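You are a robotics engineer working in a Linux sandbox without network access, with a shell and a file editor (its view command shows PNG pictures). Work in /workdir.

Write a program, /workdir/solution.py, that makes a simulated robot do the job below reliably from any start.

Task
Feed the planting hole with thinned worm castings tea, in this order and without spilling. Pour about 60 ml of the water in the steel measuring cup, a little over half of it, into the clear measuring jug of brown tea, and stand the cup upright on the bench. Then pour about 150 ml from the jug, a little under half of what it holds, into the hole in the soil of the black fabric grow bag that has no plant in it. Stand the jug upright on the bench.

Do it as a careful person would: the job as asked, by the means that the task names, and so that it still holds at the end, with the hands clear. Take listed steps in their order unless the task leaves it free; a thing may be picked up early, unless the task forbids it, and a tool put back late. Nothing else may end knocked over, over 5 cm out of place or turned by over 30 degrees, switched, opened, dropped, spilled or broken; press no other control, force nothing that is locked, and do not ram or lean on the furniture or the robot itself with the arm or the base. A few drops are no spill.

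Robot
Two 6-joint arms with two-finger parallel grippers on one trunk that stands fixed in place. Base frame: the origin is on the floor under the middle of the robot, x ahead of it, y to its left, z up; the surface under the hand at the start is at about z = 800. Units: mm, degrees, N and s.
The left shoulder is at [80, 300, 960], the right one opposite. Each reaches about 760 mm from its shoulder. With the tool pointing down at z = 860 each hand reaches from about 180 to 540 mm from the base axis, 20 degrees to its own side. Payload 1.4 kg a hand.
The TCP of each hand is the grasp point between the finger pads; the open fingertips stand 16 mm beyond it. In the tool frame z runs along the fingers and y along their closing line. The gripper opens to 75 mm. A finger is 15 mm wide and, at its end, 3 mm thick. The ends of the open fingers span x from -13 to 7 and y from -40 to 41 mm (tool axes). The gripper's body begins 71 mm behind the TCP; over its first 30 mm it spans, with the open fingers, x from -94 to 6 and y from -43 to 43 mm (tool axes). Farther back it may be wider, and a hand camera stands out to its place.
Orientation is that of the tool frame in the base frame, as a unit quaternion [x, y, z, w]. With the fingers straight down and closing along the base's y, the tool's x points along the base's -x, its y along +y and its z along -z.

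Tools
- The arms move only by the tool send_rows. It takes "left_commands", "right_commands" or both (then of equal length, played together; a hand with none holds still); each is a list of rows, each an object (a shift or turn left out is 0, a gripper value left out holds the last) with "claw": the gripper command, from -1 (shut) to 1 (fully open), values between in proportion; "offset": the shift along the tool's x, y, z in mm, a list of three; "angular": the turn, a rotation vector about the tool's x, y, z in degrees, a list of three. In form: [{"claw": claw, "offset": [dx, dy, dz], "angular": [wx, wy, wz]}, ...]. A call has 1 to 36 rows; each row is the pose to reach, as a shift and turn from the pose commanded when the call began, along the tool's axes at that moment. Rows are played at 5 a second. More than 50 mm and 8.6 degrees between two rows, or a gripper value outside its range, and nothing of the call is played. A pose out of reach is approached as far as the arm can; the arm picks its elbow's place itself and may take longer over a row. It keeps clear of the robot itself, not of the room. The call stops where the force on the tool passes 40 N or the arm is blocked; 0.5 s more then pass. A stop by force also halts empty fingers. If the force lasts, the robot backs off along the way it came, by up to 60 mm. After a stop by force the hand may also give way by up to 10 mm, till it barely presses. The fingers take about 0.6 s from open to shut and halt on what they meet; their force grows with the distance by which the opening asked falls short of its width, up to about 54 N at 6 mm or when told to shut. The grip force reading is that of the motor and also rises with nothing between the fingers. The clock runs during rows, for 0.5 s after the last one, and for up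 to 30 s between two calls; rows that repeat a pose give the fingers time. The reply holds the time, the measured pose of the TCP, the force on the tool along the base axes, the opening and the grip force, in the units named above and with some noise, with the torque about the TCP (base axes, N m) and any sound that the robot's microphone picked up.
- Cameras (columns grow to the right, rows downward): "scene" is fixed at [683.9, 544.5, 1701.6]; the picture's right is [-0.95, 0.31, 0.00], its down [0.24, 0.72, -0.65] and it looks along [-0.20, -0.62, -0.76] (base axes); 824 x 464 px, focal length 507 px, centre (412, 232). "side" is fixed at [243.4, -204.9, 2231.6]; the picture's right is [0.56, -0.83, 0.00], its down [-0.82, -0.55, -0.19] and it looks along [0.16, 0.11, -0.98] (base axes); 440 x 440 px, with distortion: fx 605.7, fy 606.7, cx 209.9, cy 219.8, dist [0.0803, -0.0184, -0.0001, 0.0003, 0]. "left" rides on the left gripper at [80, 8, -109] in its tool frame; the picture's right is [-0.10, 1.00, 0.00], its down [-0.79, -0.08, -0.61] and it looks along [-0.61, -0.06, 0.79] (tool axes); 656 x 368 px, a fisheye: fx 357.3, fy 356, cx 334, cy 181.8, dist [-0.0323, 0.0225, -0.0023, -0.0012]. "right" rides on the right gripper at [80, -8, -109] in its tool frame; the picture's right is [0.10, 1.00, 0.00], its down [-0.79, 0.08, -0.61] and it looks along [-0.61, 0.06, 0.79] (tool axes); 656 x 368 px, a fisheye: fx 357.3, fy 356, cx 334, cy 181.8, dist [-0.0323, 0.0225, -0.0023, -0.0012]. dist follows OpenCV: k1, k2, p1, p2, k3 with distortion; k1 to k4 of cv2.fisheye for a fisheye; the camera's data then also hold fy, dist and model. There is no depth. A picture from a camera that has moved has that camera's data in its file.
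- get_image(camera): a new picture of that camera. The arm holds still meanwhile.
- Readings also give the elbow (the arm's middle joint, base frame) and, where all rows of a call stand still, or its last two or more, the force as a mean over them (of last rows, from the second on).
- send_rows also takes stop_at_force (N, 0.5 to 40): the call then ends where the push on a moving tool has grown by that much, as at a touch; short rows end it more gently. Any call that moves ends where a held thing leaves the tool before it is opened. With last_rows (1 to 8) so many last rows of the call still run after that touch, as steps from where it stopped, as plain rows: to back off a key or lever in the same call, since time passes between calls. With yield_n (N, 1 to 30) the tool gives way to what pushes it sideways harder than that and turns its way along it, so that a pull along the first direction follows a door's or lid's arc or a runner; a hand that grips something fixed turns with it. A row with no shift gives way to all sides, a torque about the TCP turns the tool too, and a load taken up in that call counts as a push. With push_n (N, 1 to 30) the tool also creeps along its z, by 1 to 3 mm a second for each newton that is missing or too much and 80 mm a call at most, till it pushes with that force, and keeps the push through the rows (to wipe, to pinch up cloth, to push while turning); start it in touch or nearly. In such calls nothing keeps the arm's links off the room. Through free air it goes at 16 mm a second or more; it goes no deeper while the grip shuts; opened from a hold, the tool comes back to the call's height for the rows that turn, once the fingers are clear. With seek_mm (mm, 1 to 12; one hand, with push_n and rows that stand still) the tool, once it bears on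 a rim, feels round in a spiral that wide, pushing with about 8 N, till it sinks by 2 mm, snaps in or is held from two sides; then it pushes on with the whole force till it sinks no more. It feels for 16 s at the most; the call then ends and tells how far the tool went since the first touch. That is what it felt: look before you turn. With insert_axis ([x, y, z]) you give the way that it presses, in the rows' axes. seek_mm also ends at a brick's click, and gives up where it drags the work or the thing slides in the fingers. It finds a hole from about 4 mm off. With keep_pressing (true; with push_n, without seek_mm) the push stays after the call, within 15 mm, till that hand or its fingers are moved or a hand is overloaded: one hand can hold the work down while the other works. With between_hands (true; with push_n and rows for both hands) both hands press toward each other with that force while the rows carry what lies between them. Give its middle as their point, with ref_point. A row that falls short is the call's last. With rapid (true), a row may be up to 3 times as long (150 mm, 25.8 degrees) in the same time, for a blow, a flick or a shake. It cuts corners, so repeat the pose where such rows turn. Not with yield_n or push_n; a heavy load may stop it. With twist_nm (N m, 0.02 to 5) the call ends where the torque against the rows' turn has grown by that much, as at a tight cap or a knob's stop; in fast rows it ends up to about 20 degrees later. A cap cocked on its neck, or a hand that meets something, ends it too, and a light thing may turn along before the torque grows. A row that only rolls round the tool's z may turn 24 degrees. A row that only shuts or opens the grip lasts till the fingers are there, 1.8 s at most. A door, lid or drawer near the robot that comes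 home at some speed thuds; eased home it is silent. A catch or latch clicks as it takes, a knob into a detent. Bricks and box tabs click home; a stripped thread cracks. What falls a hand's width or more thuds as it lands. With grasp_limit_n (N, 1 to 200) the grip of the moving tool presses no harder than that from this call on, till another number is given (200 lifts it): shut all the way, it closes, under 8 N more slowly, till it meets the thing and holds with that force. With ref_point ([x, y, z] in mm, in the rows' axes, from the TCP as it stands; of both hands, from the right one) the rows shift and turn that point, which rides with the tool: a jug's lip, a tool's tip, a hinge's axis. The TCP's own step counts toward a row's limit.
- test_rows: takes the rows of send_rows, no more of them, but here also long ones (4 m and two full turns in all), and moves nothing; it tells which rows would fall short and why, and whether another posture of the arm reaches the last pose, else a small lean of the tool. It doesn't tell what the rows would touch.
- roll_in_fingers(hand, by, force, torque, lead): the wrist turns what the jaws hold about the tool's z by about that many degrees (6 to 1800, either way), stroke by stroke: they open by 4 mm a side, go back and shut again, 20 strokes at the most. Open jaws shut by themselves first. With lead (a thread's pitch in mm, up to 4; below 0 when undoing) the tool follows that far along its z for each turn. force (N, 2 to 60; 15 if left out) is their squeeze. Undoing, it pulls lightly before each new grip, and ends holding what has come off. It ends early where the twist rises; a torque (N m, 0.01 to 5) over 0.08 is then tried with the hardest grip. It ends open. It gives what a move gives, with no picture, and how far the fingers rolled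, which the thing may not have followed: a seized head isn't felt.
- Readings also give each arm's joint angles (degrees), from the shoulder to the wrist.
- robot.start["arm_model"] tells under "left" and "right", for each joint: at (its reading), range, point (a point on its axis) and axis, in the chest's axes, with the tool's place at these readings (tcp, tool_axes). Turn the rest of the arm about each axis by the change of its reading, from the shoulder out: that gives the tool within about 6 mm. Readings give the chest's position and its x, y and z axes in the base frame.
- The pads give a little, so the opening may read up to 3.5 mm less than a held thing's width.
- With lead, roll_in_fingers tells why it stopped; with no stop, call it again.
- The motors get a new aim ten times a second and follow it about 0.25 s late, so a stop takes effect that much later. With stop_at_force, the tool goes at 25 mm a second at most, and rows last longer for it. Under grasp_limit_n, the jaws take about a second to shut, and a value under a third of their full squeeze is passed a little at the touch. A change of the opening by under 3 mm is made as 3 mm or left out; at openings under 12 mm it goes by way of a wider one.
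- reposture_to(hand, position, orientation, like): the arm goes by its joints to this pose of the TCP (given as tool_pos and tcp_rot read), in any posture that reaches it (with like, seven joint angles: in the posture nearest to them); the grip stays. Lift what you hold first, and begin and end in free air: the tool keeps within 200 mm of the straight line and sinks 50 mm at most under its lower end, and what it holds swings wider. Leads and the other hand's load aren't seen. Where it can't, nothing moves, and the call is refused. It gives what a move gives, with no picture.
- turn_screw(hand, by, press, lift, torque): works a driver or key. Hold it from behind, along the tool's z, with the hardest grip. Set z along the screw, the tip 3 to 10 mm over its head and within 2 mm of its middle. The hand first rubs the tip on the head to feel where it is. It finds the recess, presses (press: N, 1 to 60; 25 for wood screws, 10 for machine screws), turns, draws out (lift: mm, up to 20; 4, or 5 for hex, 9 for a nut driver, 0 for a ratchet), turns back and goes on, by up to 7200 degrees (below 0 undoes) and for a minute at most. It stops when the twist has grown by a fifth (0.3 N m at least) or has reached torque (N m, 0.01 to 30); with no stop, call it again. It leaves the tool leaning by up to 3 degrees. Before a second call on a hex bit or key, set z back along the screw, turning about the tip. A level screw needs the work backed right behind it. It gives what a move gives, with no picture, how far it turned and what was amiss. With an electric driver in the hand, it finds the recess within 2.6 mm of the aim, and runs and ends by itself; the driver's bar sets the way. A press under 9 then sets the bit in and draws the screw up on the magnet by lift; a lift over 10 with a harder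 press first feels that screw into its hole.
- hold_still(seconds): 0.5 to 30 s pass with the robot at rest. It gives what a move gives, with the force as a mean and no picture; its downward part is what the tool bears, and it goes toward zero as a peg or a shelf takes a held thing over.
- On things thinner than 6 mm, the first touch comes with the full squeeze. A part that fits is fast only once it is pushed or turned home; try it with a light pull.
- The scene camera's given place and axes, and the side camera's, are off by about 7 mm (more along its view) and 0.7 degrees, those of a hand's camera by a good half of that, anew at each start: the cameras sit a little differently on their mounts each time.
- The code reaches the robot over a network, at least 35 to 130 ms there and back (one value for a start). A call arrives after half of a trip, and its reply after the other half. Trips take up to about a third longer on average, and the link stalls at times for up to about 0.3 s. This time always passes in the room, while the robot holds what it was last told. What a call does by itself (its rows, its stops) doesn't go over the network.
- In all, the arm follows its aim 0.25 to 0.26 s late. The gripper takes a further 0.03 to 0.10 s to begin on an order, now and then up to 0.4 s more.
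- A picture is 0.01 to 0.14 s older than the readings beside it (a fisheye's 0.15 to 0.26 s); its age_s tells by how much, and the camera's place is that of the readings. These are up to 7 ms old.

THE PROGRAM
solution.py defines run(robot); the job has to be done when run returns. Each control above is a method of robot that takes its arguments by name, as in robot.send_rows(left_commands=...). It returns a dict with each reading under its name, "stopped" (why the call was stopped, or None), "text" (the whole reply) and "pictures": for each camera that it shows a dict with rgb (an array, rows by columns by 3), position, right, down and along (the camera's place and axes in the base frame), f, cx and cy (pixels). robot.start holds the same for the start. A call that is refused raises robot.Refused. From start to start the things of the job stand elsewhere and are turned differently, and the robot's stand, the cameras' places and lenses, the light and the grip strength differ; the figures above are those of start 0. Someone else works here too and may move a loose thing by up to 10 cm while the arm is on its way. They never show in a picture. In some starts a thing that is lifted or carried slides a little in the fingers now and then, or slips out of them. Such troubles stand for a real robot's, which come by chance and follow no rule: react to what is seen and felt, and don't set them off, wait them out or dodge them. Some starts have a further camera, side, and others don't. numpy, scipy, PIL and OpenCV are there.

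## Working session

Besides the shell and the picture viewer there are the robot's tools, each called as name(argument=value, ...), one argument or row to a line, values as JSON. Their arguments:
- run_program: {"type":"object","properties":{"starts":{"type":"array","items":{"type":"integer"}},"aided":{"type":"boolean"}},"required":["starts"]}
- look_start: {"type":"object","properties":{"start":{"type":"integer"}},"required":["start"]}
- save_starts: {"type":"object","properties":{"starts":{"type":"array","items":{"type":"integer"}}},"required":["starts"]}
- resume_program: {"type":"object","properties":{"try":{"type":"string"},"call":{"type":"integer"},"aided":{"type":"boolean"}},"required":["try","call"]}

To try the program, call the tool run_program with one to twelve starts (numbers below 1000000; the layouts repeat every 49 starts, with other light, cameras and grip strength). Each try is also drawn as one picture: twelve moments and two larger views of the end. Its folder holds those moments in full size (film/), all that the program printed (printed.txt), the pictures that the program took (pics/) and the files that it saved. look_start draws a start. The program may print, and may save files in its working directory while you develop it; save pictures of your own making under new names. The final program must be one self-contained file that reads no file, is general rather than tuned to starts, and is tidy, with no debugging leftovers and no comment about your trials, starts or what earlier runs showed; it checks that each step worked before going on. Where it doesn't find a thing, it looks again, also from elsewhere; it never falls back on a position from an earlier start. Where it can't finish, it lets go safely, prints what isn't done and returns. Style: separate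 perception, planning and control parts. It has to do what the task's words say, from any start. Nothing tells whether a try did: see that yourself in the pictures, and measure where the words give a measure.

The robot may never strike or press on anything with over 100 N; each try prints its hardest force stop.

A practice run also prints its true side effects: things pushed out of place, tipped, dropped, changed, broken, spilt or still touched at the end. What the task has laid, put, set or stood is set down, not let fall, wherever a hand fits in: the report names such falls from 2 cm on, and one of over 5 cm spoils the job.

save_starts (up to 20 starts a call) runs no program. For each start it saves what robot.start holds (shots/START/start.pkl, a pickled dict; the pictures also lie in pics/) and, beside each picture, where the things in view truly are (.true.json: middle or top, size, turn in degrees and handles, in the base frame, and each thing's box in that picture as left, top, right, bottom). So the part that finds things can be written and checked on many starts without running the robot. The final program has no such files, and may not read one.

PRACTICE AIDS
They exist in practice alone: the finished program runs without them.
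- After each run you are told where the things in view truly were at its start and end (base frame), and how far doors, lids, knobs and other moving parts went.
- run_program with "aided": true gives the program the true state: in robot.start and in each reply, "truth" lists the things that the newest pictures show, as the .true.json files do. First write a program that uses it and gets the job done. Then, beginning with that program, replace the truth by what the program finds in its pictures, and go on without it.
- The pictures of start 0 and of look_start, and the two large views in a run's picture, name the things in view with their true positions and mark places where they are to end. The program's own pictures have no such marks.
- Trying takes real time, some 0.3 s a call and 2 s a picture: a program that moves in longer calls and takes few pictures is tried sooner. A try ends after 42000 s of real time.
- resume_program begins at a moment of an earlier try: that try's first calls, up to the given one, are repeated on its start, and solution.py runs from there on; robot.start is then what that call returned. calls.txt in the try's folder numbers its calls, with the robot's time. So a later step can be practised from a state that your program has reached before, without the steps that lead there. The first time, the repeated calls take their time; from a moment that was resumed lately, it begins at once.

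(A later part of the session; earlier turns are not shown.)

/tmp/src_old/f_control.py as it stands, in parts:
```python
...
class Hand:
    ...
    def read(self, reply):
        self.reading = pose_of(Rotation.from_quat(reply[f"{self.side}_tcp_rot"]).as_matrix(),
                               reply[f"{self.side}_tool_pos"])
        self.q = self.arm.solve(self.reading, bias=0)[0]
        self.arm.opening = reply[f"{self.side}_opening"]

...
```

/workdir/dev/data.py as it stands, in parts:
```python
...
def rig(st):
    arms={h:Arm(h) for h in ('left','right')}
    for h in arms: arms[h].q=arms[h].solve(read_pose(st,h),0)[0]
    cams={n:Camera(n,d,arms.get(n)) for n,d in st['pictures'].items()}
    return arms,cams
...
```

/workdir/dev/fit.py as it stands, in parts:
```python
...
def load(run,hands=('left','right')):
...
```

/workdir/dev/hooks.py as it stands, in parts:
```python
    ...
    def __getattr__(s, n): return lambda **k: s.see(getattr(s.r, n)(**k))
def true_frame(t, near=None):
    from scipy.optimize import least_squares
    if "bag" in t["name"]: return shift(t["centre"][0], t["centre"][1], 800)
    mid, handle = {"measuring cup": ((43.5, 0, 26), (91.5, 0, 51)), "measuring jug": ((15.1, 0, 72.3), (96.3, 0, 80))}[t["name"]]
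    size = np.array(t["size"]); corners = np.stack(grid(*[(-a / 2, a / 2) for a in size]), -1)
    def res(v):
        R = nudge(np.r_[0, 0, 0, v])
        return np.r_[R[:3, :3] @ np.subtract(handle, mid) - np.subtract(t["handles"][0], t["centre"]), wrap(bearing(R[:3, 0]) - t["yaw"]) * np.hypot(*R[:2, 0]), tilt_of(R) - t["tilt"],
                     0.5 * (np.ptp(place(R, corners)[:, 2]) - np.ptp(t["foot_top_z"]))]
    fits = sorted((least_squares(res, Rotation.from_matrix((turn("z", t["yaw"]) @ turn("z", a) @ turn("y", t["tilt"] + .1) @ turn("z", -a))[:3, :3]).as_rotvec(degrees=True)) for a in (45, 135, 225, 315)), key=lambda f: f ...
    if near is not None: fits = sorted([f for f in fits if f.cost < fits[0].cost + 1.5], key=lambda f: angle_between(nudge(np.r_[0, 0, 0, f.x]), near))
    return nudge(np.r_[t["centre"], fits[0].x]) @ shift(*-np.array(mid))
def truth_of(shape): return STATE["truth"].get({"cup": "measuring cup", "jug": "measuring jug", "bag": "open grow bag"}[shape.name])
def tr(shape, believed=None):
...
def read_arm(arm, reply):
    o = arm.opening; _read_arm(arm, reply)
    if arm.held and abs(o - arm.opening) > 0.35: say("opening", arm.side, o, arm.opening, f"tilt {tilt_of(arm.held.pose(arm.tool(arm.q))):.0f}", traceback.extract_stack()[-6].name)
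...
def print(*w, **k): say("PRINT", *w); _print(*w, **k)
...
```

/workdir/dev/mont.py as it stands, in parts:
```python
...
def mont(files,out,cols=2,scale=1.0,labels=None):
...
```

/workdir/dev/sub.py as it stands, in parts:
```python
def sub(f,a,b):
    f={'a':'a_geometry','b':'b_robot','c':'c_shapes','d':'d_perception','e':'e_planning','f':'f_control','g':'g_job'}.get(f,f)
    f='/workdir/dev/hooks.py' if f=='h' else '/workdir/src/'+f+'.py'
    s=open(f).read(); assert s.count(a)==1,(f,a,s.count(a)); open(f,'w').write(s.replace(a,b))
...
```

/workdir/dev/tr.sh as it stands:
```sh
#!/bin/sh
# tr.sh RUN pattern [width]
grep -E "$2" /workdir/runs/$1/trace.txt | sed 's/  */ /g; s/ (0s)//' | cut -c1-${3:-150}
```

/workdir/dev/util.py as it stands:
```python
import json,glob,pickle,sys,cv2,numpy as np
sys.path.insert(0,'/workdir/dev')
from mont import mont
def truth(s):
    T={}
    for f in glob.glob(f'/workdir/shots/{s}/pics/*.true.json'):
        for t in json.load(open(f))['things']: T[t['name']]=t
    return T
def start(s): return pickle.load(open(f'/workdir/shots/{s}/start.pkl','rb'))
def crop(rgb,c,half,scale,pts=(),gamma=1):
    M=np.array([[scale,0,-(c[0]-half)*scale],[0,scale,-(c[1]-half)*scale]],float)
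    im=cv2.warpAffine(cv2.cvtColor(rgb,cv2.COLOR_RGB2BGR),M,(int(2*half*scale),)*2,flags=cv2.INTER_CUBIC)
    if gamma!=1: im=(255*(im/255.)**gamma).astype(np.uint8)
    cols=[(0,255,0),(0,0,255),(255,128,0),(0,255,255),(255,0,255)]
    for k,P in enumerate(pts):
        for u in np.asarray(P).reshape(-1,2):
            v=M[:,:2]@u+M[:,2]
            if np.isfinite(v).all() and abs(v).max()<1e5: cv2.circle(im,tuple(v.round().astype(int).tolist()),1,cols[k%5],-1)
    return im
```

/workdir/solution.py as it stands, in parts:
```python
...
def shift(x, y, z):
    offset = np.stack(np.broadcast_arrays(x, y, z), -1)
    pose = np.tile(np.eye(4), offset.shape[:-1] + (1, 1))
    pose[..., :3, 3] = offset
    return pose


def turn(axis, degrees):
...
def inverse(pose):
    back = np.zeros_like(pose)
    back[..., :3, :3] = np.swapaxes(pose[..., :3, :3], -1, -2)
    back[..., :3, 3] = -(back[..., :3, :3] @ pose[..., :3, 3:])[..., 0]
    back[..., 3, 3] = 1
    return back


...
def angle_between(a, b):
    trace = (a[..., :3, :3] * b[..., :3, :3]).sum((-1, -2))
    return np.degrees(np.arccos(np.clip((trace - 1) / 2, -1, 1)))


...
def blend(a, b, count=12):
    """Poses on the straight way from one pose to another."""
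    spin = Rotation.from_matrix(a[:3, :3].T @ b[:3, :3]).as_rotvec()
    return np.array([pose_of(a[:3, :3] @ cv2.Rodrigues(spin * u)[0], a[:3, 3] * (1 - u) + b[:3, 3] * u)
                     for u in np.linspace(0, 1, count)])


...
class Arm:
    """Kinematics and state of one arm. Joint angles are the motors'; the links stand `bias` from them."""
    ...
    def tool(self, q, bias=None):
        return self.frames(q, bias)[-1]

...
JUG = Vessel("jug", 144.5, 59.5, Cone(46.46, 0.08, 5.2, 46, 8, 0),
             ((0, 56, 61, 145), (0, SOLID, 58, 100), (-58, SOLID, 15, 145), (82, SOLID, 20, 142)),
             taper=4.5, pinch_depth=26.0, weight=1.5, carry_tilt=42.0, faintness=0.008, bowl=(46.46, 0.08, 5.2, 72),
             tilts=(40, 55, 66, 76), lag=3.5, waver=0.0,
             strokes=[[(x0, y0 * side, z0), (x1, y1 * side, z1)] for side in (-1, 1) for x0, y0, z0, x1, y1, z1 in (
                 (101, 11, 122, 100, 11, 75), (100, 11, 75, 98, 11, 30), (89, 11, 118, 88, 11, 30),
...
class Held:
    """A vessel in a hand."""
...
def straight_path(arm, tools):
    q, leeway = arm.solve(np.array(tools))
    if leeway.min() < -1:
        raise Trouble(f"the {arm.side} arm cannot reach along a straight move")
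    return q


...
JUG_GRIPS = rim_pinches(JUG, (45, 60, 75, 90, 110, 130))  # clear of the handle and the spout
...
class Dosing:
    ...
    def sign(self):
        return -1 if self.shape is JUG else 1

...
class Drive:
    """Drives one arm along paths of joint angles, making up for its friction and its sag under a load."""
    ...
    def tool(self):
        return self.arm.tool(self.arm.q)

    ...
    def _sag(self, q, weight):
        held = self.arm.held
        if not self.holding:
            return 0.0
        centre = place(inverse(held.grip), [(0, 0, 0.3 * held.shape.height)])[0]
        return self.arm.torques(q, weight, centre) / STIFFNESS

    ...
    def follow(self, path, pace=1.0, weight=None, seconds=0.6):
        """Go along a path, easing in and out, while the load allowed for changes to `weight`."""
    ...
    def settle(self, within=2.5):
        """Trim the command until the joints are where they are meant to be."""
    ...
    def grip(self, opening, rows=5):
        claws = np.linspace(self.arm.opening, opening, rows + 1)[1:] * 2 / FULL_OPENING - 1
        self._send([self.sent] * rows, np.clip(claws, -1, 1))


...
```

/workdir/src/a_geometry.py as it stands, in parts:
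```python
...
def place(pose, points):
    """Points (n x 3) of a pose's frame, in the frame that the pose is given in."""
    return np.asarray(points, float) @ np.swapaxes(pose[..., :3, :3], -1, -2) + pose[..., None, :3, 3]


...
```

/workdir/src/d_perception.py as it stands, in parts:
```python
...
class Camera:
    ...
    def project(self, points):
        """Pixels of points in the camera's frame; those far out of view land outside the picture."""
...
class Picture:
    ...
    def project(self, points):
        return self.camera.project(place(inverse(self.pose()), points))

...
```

```bash
cd /workdir && for s in 12 3; do echo == $s; dev/tr.sh 019_start$s " opening (left|right)|!!|take|PRINT|record|recount|pouring" 150; done
```

```text
== 12
 184.5 take right cup grip az -47 lean 46 q [ 25.5 -0.8 133.5 2.5 13.1 10. ] (3s)
 206.0 record cup done 0.0 lag 0.0
 212.6 opening right 8.4 6.0 tilt 31 h
 214.1 opening right 6.0 5.6 tilt 31 h
 231.0 pouring 43.8 pic 28 open 5.6 ERR top [ 2.5 -4.5 -1.9] rot [ -1.2 -10.2 1.2] tilt 45
 237.9 record cup done 37.1 lag 1.6
 265.4 pouring 52.1 pic 33 open 5.4 ERR top [ 1.3 -6.2 -0.5] rot [ 1. -0.4 0.3] tilt 53
 273.1 record cup done 54.3 lag 4.1
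 300.3 pouring 54.2 pic 38 open 5.2 ERR top [ 1.8 -6.4 -1.4] rot [ 1.7 -0.1 0.1] tilt 56
 308.3 record cup done 58.9 lag 4.4
 422.2 take right jug grip az 135 lean 35 q [14.3 37.6 56.4 67.6 32.1 67. ] (4s)
 550.2 opening left 8.0 7.6 tilt 0 slide
 550.2 take left jug grip az -42 lean 46 q [-49.9 26.8 77.8 35.6 28.2 36. ] (5s)
 561.4 record jug done 0.0 lag 0.0
 568.3 !! [('stopped', 'stopped in row 16 (left hand): the held thing left the tool; the commanded pose is now the measured one')]
 568.3 opening left 7.6 0.0 tilt 23 move
 570.4 PRINT Held up: the left arm was stopped: stopped in row 16 (left hand): the held thing left the tool; the commanded pose is now the measured on
 702.5 PRINT Held up: the jug was not found standing on the bench.
 832.2 PRINT Held up: the jug was not found standing on the bench.
 962.0 PRINT Held up: the jug was not found standing on the bench.
1091.0 PRINT Held up: the jug was not found standing on the bench.
1221.9 PRINT Held up: the jug was not found standing on the bench.
1352.5 PRINT Held up: the jug was not found standing on the bench.
1484.5 PRINT Held up: the jug was not found standing on the bench.
1616.5 PRINT Held up: the jug was not found standing on the bench.
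1630.1 PRINT Not done: pouring the tea into the hole and standing the jug.
1633.4 PRINT Water added: 59 ml. Tea poured: 0 ml.
== 3
 163.5 opening right 8.6 5.7 tilt 0 slide
 164.9 take right cup grip az 48 lean 38 q [ 41.9 22.9 98.8 63.9 44.8 105.1] (3s)
 195.7 record cup done 0.0 lag 0.0
 220.3 pouring 44.2 pic 27 open 5.5 ERR top [ 0.3 -15.7 3.5] rot [ 3.2 -7.3 14.9] tilt 51
 227.1 record cup done 46.3 lag -0.9
 251.0 pouring 49.0 pic 32 open 5.2 ERR top [ 1.6 -19.5 7.3] rot [-2. -5.6 21.7] tilt 55
 258.2 record cup done 54.4 lag 1.0
 282.8 pouring 51.2 pic 37 open 5.2 ERR top [ 1.2 -19.9 8.2] rot [-1.5 -5. 21.5] tilt 57
 290.2 record cup done 59.4 lag 1.3
 400.2 opening right 8.0 6.9 tilt 1 slide
 400.2 take right jug grip az 53 lean 45 q [29.6 38.9 58.2 48.8 35.1 48.8] (5s)
 411.8 opening right 6.9 6.3 tilt 1 move
 506.9 opening left 7.8 4.2 tilt 0 slide
 506.9 PRINT Held up: the jug has slid in the fingers.
 632.0 opening left 7.8 6.9 tilt 1 slide
 637.7 take left jug grip az -43 lean 43 q [-46.3 44. 52.4 36.3 3.1 12.6] (7s)
 646.2 record jug done 0.0 lag 0.0
 657.7 opening left 6.9 6.5 tilt 40 move
 669.6 opening left 6.3 5.5 tilt 59 h
 669.6 pouring 58.5 pic 74 open 5.5 ERR top [8.1 3.5 1. ] rot [ 0.5 -2.7 -1.1] tilt 59
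 680.9 opening left 5.5 5.0 tilt 1 move
 690.8 record jug done 17.9 lag 4.4
 730.7 pouring 65.2 pic 83 open 4.8 ERR top [3.1 6.9 4.6] rot [-0.1 -4.3 1.5] tilt 67
 751.4 record jug done 189.4 lag 2.6
 808.9 recount jug 160.7 done 190.9
 816.3 PRINT Water added: 59 ml. Tea poured: 191 ml.
```

```bash
cd /workdir && head -5 runs/019_start12/calls.txt; awk '$0 ~ /./' runs/019_start12/calls.txt | grep -n "" | awk -F: '{print $2}' | sed -n '1,3p'; grep -nE " 5[3-7][0-9]\.[0-9]" runs/019_start12/calls.txt | cut -c1-140 | head -40; ls runs/019_start12
```

```text
1 5.0 s send_rows
2 8.9 s send_rows
3 11.9 s send_rows
4 15.9 s send_rows
5 16.0 s get_image
1 5.0 s send_rows
2 8.9 s send_rows
3 11.9 s send_rows
244:244 532.4 s send_rows
245:245 533.6 s hold_still
246:246 533.8 s get_image
247:247 536.1 s send_rows
248:248 537.6 s send_rows
249:249 539.1 s send_rows
250:250 540.5 s send_rows
251:251 542.2 s send_rows
252:252 545.5 s send_rows
253:253 550.2 s send_rows
254:254 550.4 s get_image
255:255 551.0 s get_image
256:256 557.5 s send_rows
257:257 558.8 s hold_still
258:258 561.4 s hold_still
259:259 561.6 s get_image
260:260 561.9 s get_image
261:261 562.8 s get_image
262:262 568.3 s send_rows
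263:263 570.4 s hold_still
264:264 572.5 s send_rows
265:265 572.9 s get_image
266:266 574.6 s send_rows
267:267 577.6 s send_rows
268:268 579.4 s send_rows
calls.txt
film
film.png
log.pkl
pics
printed.txt
solution.py
trace.txt
```

```bash
cd /workdir && python3 - <<'E'
s=open('dev/hooks.py').read()
tf=s[s.index('def true_frame'):s.index('def truth_of')]
open('dev/x3.py','w').write('\n'+tf+'''
LIMIT = 200
def run(robot):
    np.set_printoptions(precision=0, suppress=True, linewidth=200)
    a = Arm("left"); read_arm(a, robot.start) if "left_tcp_rot" in robot.start else read_arm(a, robot.hold_still(seconds=0.5)); d = Drive(robot, a)
    st = {}
    def show(tag):
        r = robot.hold_still(seconds=0.5); read_arm(a, r)
        t = [t for t in r.get("truth", []) if t["name"] == "measuring jug"]
        if not t: return print(tag, r["left_opening"])
        P = true_frame(t[0], st.get("P")); st["P"] = P
        rel = inverse(a.tool(a.q)) @ P
        st.setdefault("rel", rel); ch = rel @ inverse(st["rel"])
        print(tag, round(r["time"]), round(r["left_tool_pos"][2]), r["left_opening"], r["left_grip_force"], ch[:3, 3], Rotation.from_matrix(ch[:3, :3]).as_rotvec(degrees=True), t[0]["tilt"])
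        return P
    robot.get_image(camera="left")
    P = show("start")
    a.held = Held(JUG, inverse(P) @ a.tool(a.q), P); d.weight = 4.8
    d.sent = a.tool(a.q + d._sag(a.q, d.weight))
    robot.send_rows(left_commands=[{"claw": -1}] * 3, grasp_limit_n=LIMIT); show("limit")
    base = a.tool(a.q)
    for h in [(0, 0, 100), (-30, 0, 200), (-30, 120, 220), (-30, 240, 220), (-30, 120, 220), (-30, 0, 200)] * 2:
        try: d.follow(straight_path(a, [shift(*h) @ base]), 0.6)
        except Trouble as e: print(e); show(h); break
        show(h)
''')
E
cat src/[a-f]_*.py dev/x3.py > solution.py
```

```text
(no output)
```

resume_program(
  try="runs/019_start12",
  call=261,
  aided=true,
)

```text
start 12: the program ran to its end; ended at 573 s after 7 calls; force stops 0; side effects: spilled 15 ml or g; measuring jug was dropped, not set down; something was spilt; picture: runs/021_start12/film.png
truly, at the start (base frame, mm): measuring cup middle [372.0, -186.0, 826.0], turned 150.0 degrees; measuring jug middle [591.0, -183.0, 872.0], turned 84.0 degrees; potting bench top [810.0, -90.0, 800.0], turned -90.0 degrees; open grow bag middle [550.0, 171.0, 877.0], turned -90.0 degrees; grow bag rim middle [550.0, 170.0, 993.0]; potting scoop middle [685.0, -570.0, 821.0], turned -28.0 degrees; mycorrhizae pouch middle [809.0, -172.0, 854.0], turned -121.0 degrees
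truly, at the end (base frame, mm): measuring cup middle [370.0, -321.0, 826.0], turned 161.0 degrees; measuring jug middle [364.0, -138.0, 872.0], turned -142.0 degrees; potting bench top [810.0, -90.0, 800.0], turned -90.0 degrees; open grow bag middle [550.0, 170.0, 877.0], turned -90.0 degrees; grow bag rim middle [550.0, 170.0, 993.0]
start 564 990 7.6 36.8 [ 0. -0.  0.] [0. 0. 0.] 2
limit 567 990 7.6 36.4 [ 0. -0.  0.] [0. 0. 0.] 2
the left arm was stopped: stopped in row 7 (left hand): the held thing left the tool; the commanded pose is now the measured one
(0, 0, 100) 573 1125 0.0 38.8 [142. -76. 115.] [ 7.  5. -5.] 0
```

```bash
cd /workdir && sed -i 's/^LIMIT = .*/LIMIT = 18/; s/for h in \[(0, 0, 100),/for h in [(0, 0, 25), (0, 0, 50), (0, 0, 75), (0, 0, 100),/' dev/x3.py && cat src/[a-f]_*.py dev/x3.py > solution.py
```

```text
(no output)
```

resume_program(
  try="runs/019_start12",
  call=261,
  aided=true,
)

```text
start 12: the program ran to its end; ended at 579 s after 13 calls; force stops 0; side effects: measuring jug tipped; spilled 364 ml or g; measuring jug is still touched; measuring jug was dropped, not set down; something was spilt; picture: runs/022_start12/film.png
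truly, at the start (base frame, mm): measuring cup middle [372.0, -186.0, 826.0], turned 150.0 degrees; measuring jug middle [591.0, -183.0, 872.0], turned 84.0 degrees; potting bench top [810.0, -90.0, 800.0], turned -90.0 degrees; open grow bag middle [550.0, 171.0, 877.0], turned -90.0 degrees; grow bag rim middle [550.0, 170.0, 993.0]; potting scoop middle [685.0, -570.0, 821.0], turned -28.0 degrees; mycorrhizae pouch middle [809.0, -172.0, 854.0], turned -121.0 degrees
truly, at the end (base frame, mm): measuring cup middle [370.0, -321.0, 826.0], turned 161.0 degrees; measuring jug middle [242.0, -161.0, 838.0], turned -107.0 degrees; potting bench top [810.0, -90.0, 800.0], turned -90.0 degrees; open grow bag middle [550.0, 170.0, 877.0], turned -90.0 degrees; grow bag rim middle [550.0, 170.0, 993.0]
start 564 990 7.6 36.3 [ 0. -0.  0.] [0. 0. 0.] 2
limit 567 990 7.6 36.4 [ 0. -0.  0.] [0. 0. 0.] 2
(0, 0, 25) 569 1021 7.6 37.0 [-2.  0.  0.] [ 0.  1. -0.] 3
(0, 0, 50) 572 1048 7.6 36.3 [-1.  0.  0.] [-0.  0.  0.] 4
(0, 0, 75) 574 1075 7.6 36.8 [-1.  0.  0.] [-0. -0. -0.] 4
the left arm was stopped: stopped in row 3 (left hand): the held thing left the tool; the commanded pose is now the measured one
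(0, 0, 100) 579 1121 0.0 38.5 [ 221. -224.  183.] [-28.  19.  83.] 89
```

```bash
cd /workdir && ls runs | tail -4; grep -n "LIMIT" runs/022_start12/solution.py dev/x3.py; cat runs/020_start1/printed.txt; tail -14 runs/022_start12/calls.txt
```

```text
019_start8
020_start1
021_start12
022_start12
runs/022_start12/solution.py:1583:LIMIT = 18
runs/022_start12/solution.py:1601:    robot.send_rows(left_commands=[{"claw": -1}] * 3, grasp_limit_n=LIMIT); show("limit")
dev/x3.py:15:LIMIT = 18
dev/x3.py:33:    robot.send_rows(left_commands=[{"claw": -1}] * 3, grasp_limit_n=LIMIT); show("limit")
start 844.8 5.6 14.0 ([797.0, 854.0], 81.0, 2)
20 862.3 5.6 14.1 ([813.0, 871.0], 81.0, 2)
36 877.3 5.6 14.1 ([828.0, 886.0], 81.0, 2)
42 884.0 5.6 13.8 ([835.0, 893.0], 81.0, 2)
the right arm was stopped: stopped in row 4 (right hand): the held thing left the tool; the commanded pose is now the measured one
48 894.4 0.0 23.9 ([800.0, 852.0], 112.0, 0)
54 896.6 0.0 23.6 ([800.0, 852.0], 112.0, 0)
70 914.3 0.0 23.6 ([800.0, 852.0], 112.0, 0)
100 944.2 0.0 23.4 ([800.0, 852.0], 112.0, 0)
261 562.8 s get_image
262 563.0 s get_image
263 564.1 s hold_still
264 565.5 s send_rows
265 566.7 s hold_still
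266 567.9 s send_rows
267 569.0 s hold_still
268 570.4 s send_rows
269 571.5 s hold_still
270 572.8 s send_rows
271 573.9 s hold_still
272 576.0 s send_rows
273 578.2 s hold_still
274 579.4 s hold_still
```

```bash
cd /workdir && cat runs/018_start1/printed.txt | cut -c1-120 | head -20; grep -l "grip_force" runs/*/solution.py | head -20; dev/tr.sh 019_start12 "set_down|grip  left" 200 | head
```

```text
start 198.5 844.8 5.0 58.0 [([798.0, 854.0], 81.0, 2)]
6 200.5 847.8 5.0 58.2 [([799.0, 857.0], 81.0, 2)]
12 202.6 853.6 5.0 57.9 [([805.0, 863.0], 81.0, 2)]
18 204.7 859.1 5.0 57.3 [([810.0, 868.0], 81.0, 2)]
24 206.8 866.6 5.0 58.1 [([818.0, 875.0], 81.0, 2)]
30 208.8 872.2 5.0 58.2 [([823.0, 881.0], 81.0, 2)]
36 210.9 877.3 5.0 58.0 [([828.0, 886.0], 81.0, 2)]
42 212.9 883.9 5.0 58.5 [([835.0, 893.0], 81.0, 2)]
the right arm was stopped: stopped in row 2 (right hand): the held thing left the tool; the commanded pose is now the me
48 217.3 894.1 0.0 42.0 [([800.0, 852.0], 103.0, 0)]
54 219.3 897.7 0.0 42.6 [([800.0, 852.0], 103.0, 0)]
60 221.4 903.6 0.0 42.4 [([800.0, 852.0], 103.0, 0)]
66 223.5 910.0 0.0 42.6 [([800.0, 852.0], 103.0, 0)]
72 225.6 915.5 0.0 42.7 [([800.0, 852.0], 103.0, 0)]
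78 227.6 921.7 0.0 42.6 [([800.0, 852.0], 103.0, 0)]
runs/006_start20/solution.py
runs/018_start1/solution.py
runs/020_start1/solution.py
runs/021_start12/solution.py
runs/022_start12/solution.py
 346.6 set_down [ 401.2 -330. ] yaw 160 (2s)
 473.5 set_down [ 401.3 -120. ] yaw -140 (1s)
 516.4 grip left 42.0 TRUE [ 411.2 -335.3 800.2] yaw 161.0 tilt 0 TRUE [ 410.5 -121.5 799.7] yaw -140.0 tilt 0
 545.5 grip left 8.0 TRUE [ 411.2 -335.3 800.2] yaw 161.0 tilt 0 TRUE [ 410.3 -120.4 800.8] yaw -139.0 tilt 1
 577.6 grip left 42.0 TRUE [ 411.2 -335.3 800.2] yaw 161.0 tilt 0 TRUE [ 278.6 -118.5 799.8] yaw -134.0 tilt 27
```

```bash
cd /workdir && python3 - <<'E'
s=open('dev/x3.py').read()
i=s.index('    robot.get_image(camera="left")')
s=s[:i]+'''    robot.get_image(camera="left")
    d.follow(straight_path(a, [shift(0, 0, UP) @ a.tool(a.q)]), 0.6); d.settle(1.5)
    robot.send_rows(left_commands=[{"claw": -1}] * 10, grasp_limit_n=LIMIT)
    P = show("start")
    a.held = Held(JUG, inverse(P) @ a.tool(a.q), P)
    base = a.tool(a.q)
    for h in [(0, 0, 60), (0, 0, 120), (0, 0, 150), (0, 0, 180), (0, 0, 210), (-30, 0, 260), (-30, 120, 280), (-30, 240, 280), (-30, 120, 280), (-30, 0, 260), (0, 0, 60), (0, 0, 260), (0, 0, 60)]:
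        try: d.follow(straight_path(a, [shift(*h) @ base]), 0.6, weight=5.0, seconds=4 if d.weight == 0 else 0.6)
        except Trouble as e: print(e); show(h); break
        show(h)
'''
s=s.replace('LIMIT = 18','LIMIT, UP = 200, 16')
open('dev/x3.py','w').write(s)
E
cat src/[a-f]_*.py dev/x3.py > solution.py
```

```text
(no output)
```

resume_program(
  try="runs/019_start12",
  call=251,
  aided=true,
)

```text
start 12: the program ran to its end; ended at 561 s after 12 calls; force stops 0; side effects: measuring jug is still touched; picture: runs/023_start12/film.png
truly, at the start (base frame, mm): measuring cup middle [372.0, -186.0, 826.0], turned 150.0 degrees; measuring jug middle [591.0, -183.0, 872.0], turned 84.0 degrees; potting bench top [810.0, -90.0, 800.0], turned -90.0 degrees; open grow bag middle [550.0, 171.0, 877.0], turned -90.0 degrees; grow bag rim middle [550.0, 170.0, 993.0]; potting scoop middle [685.0, -570.0, 821.0], turned -28.0 degrees; mycorrhizae pouch middle [809.0, -172.0, 854.0], turned -121.0 degrees
truly, at the end (base frame, mm): measuring cup middle [370.0, -321.0, 826.0], turned 161.0 degrees; measuring jug middle [400.0, -139.0, 1029.0], turned -148.0 degrees; potting bench top [810.0, -90.0, 800.0], turned -90.0 degrees; open grow bag middle [550.0, 170.0, 877.0], turned -90.0 degrees; grow bag rim middle [550.0, 170.0, 993.0]
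start 549 949 4.0 50.1 [-0.  0. -0.] [0. 0. 0.] 3
(0, 0, 60) 555 1006 4.0 50.2 [ 1. -1.  2.] [ 1. -0. -1.] 2
(0, 0, 120) 558 1073 4.0 50.1 [ 0. -0.  1.] [ 0. -0. -1.] 3
(0, 0, 150) 560 1104 4.0 49.8 [ 1. -1.  2.] [ 1. -1. -1.] 4
the left arm cannot reach along a straight move
(0, 0, 180) 561 1104 4.0 50.2 [ 1. -1.  2.] [ 1. -1. -1.] 4
```

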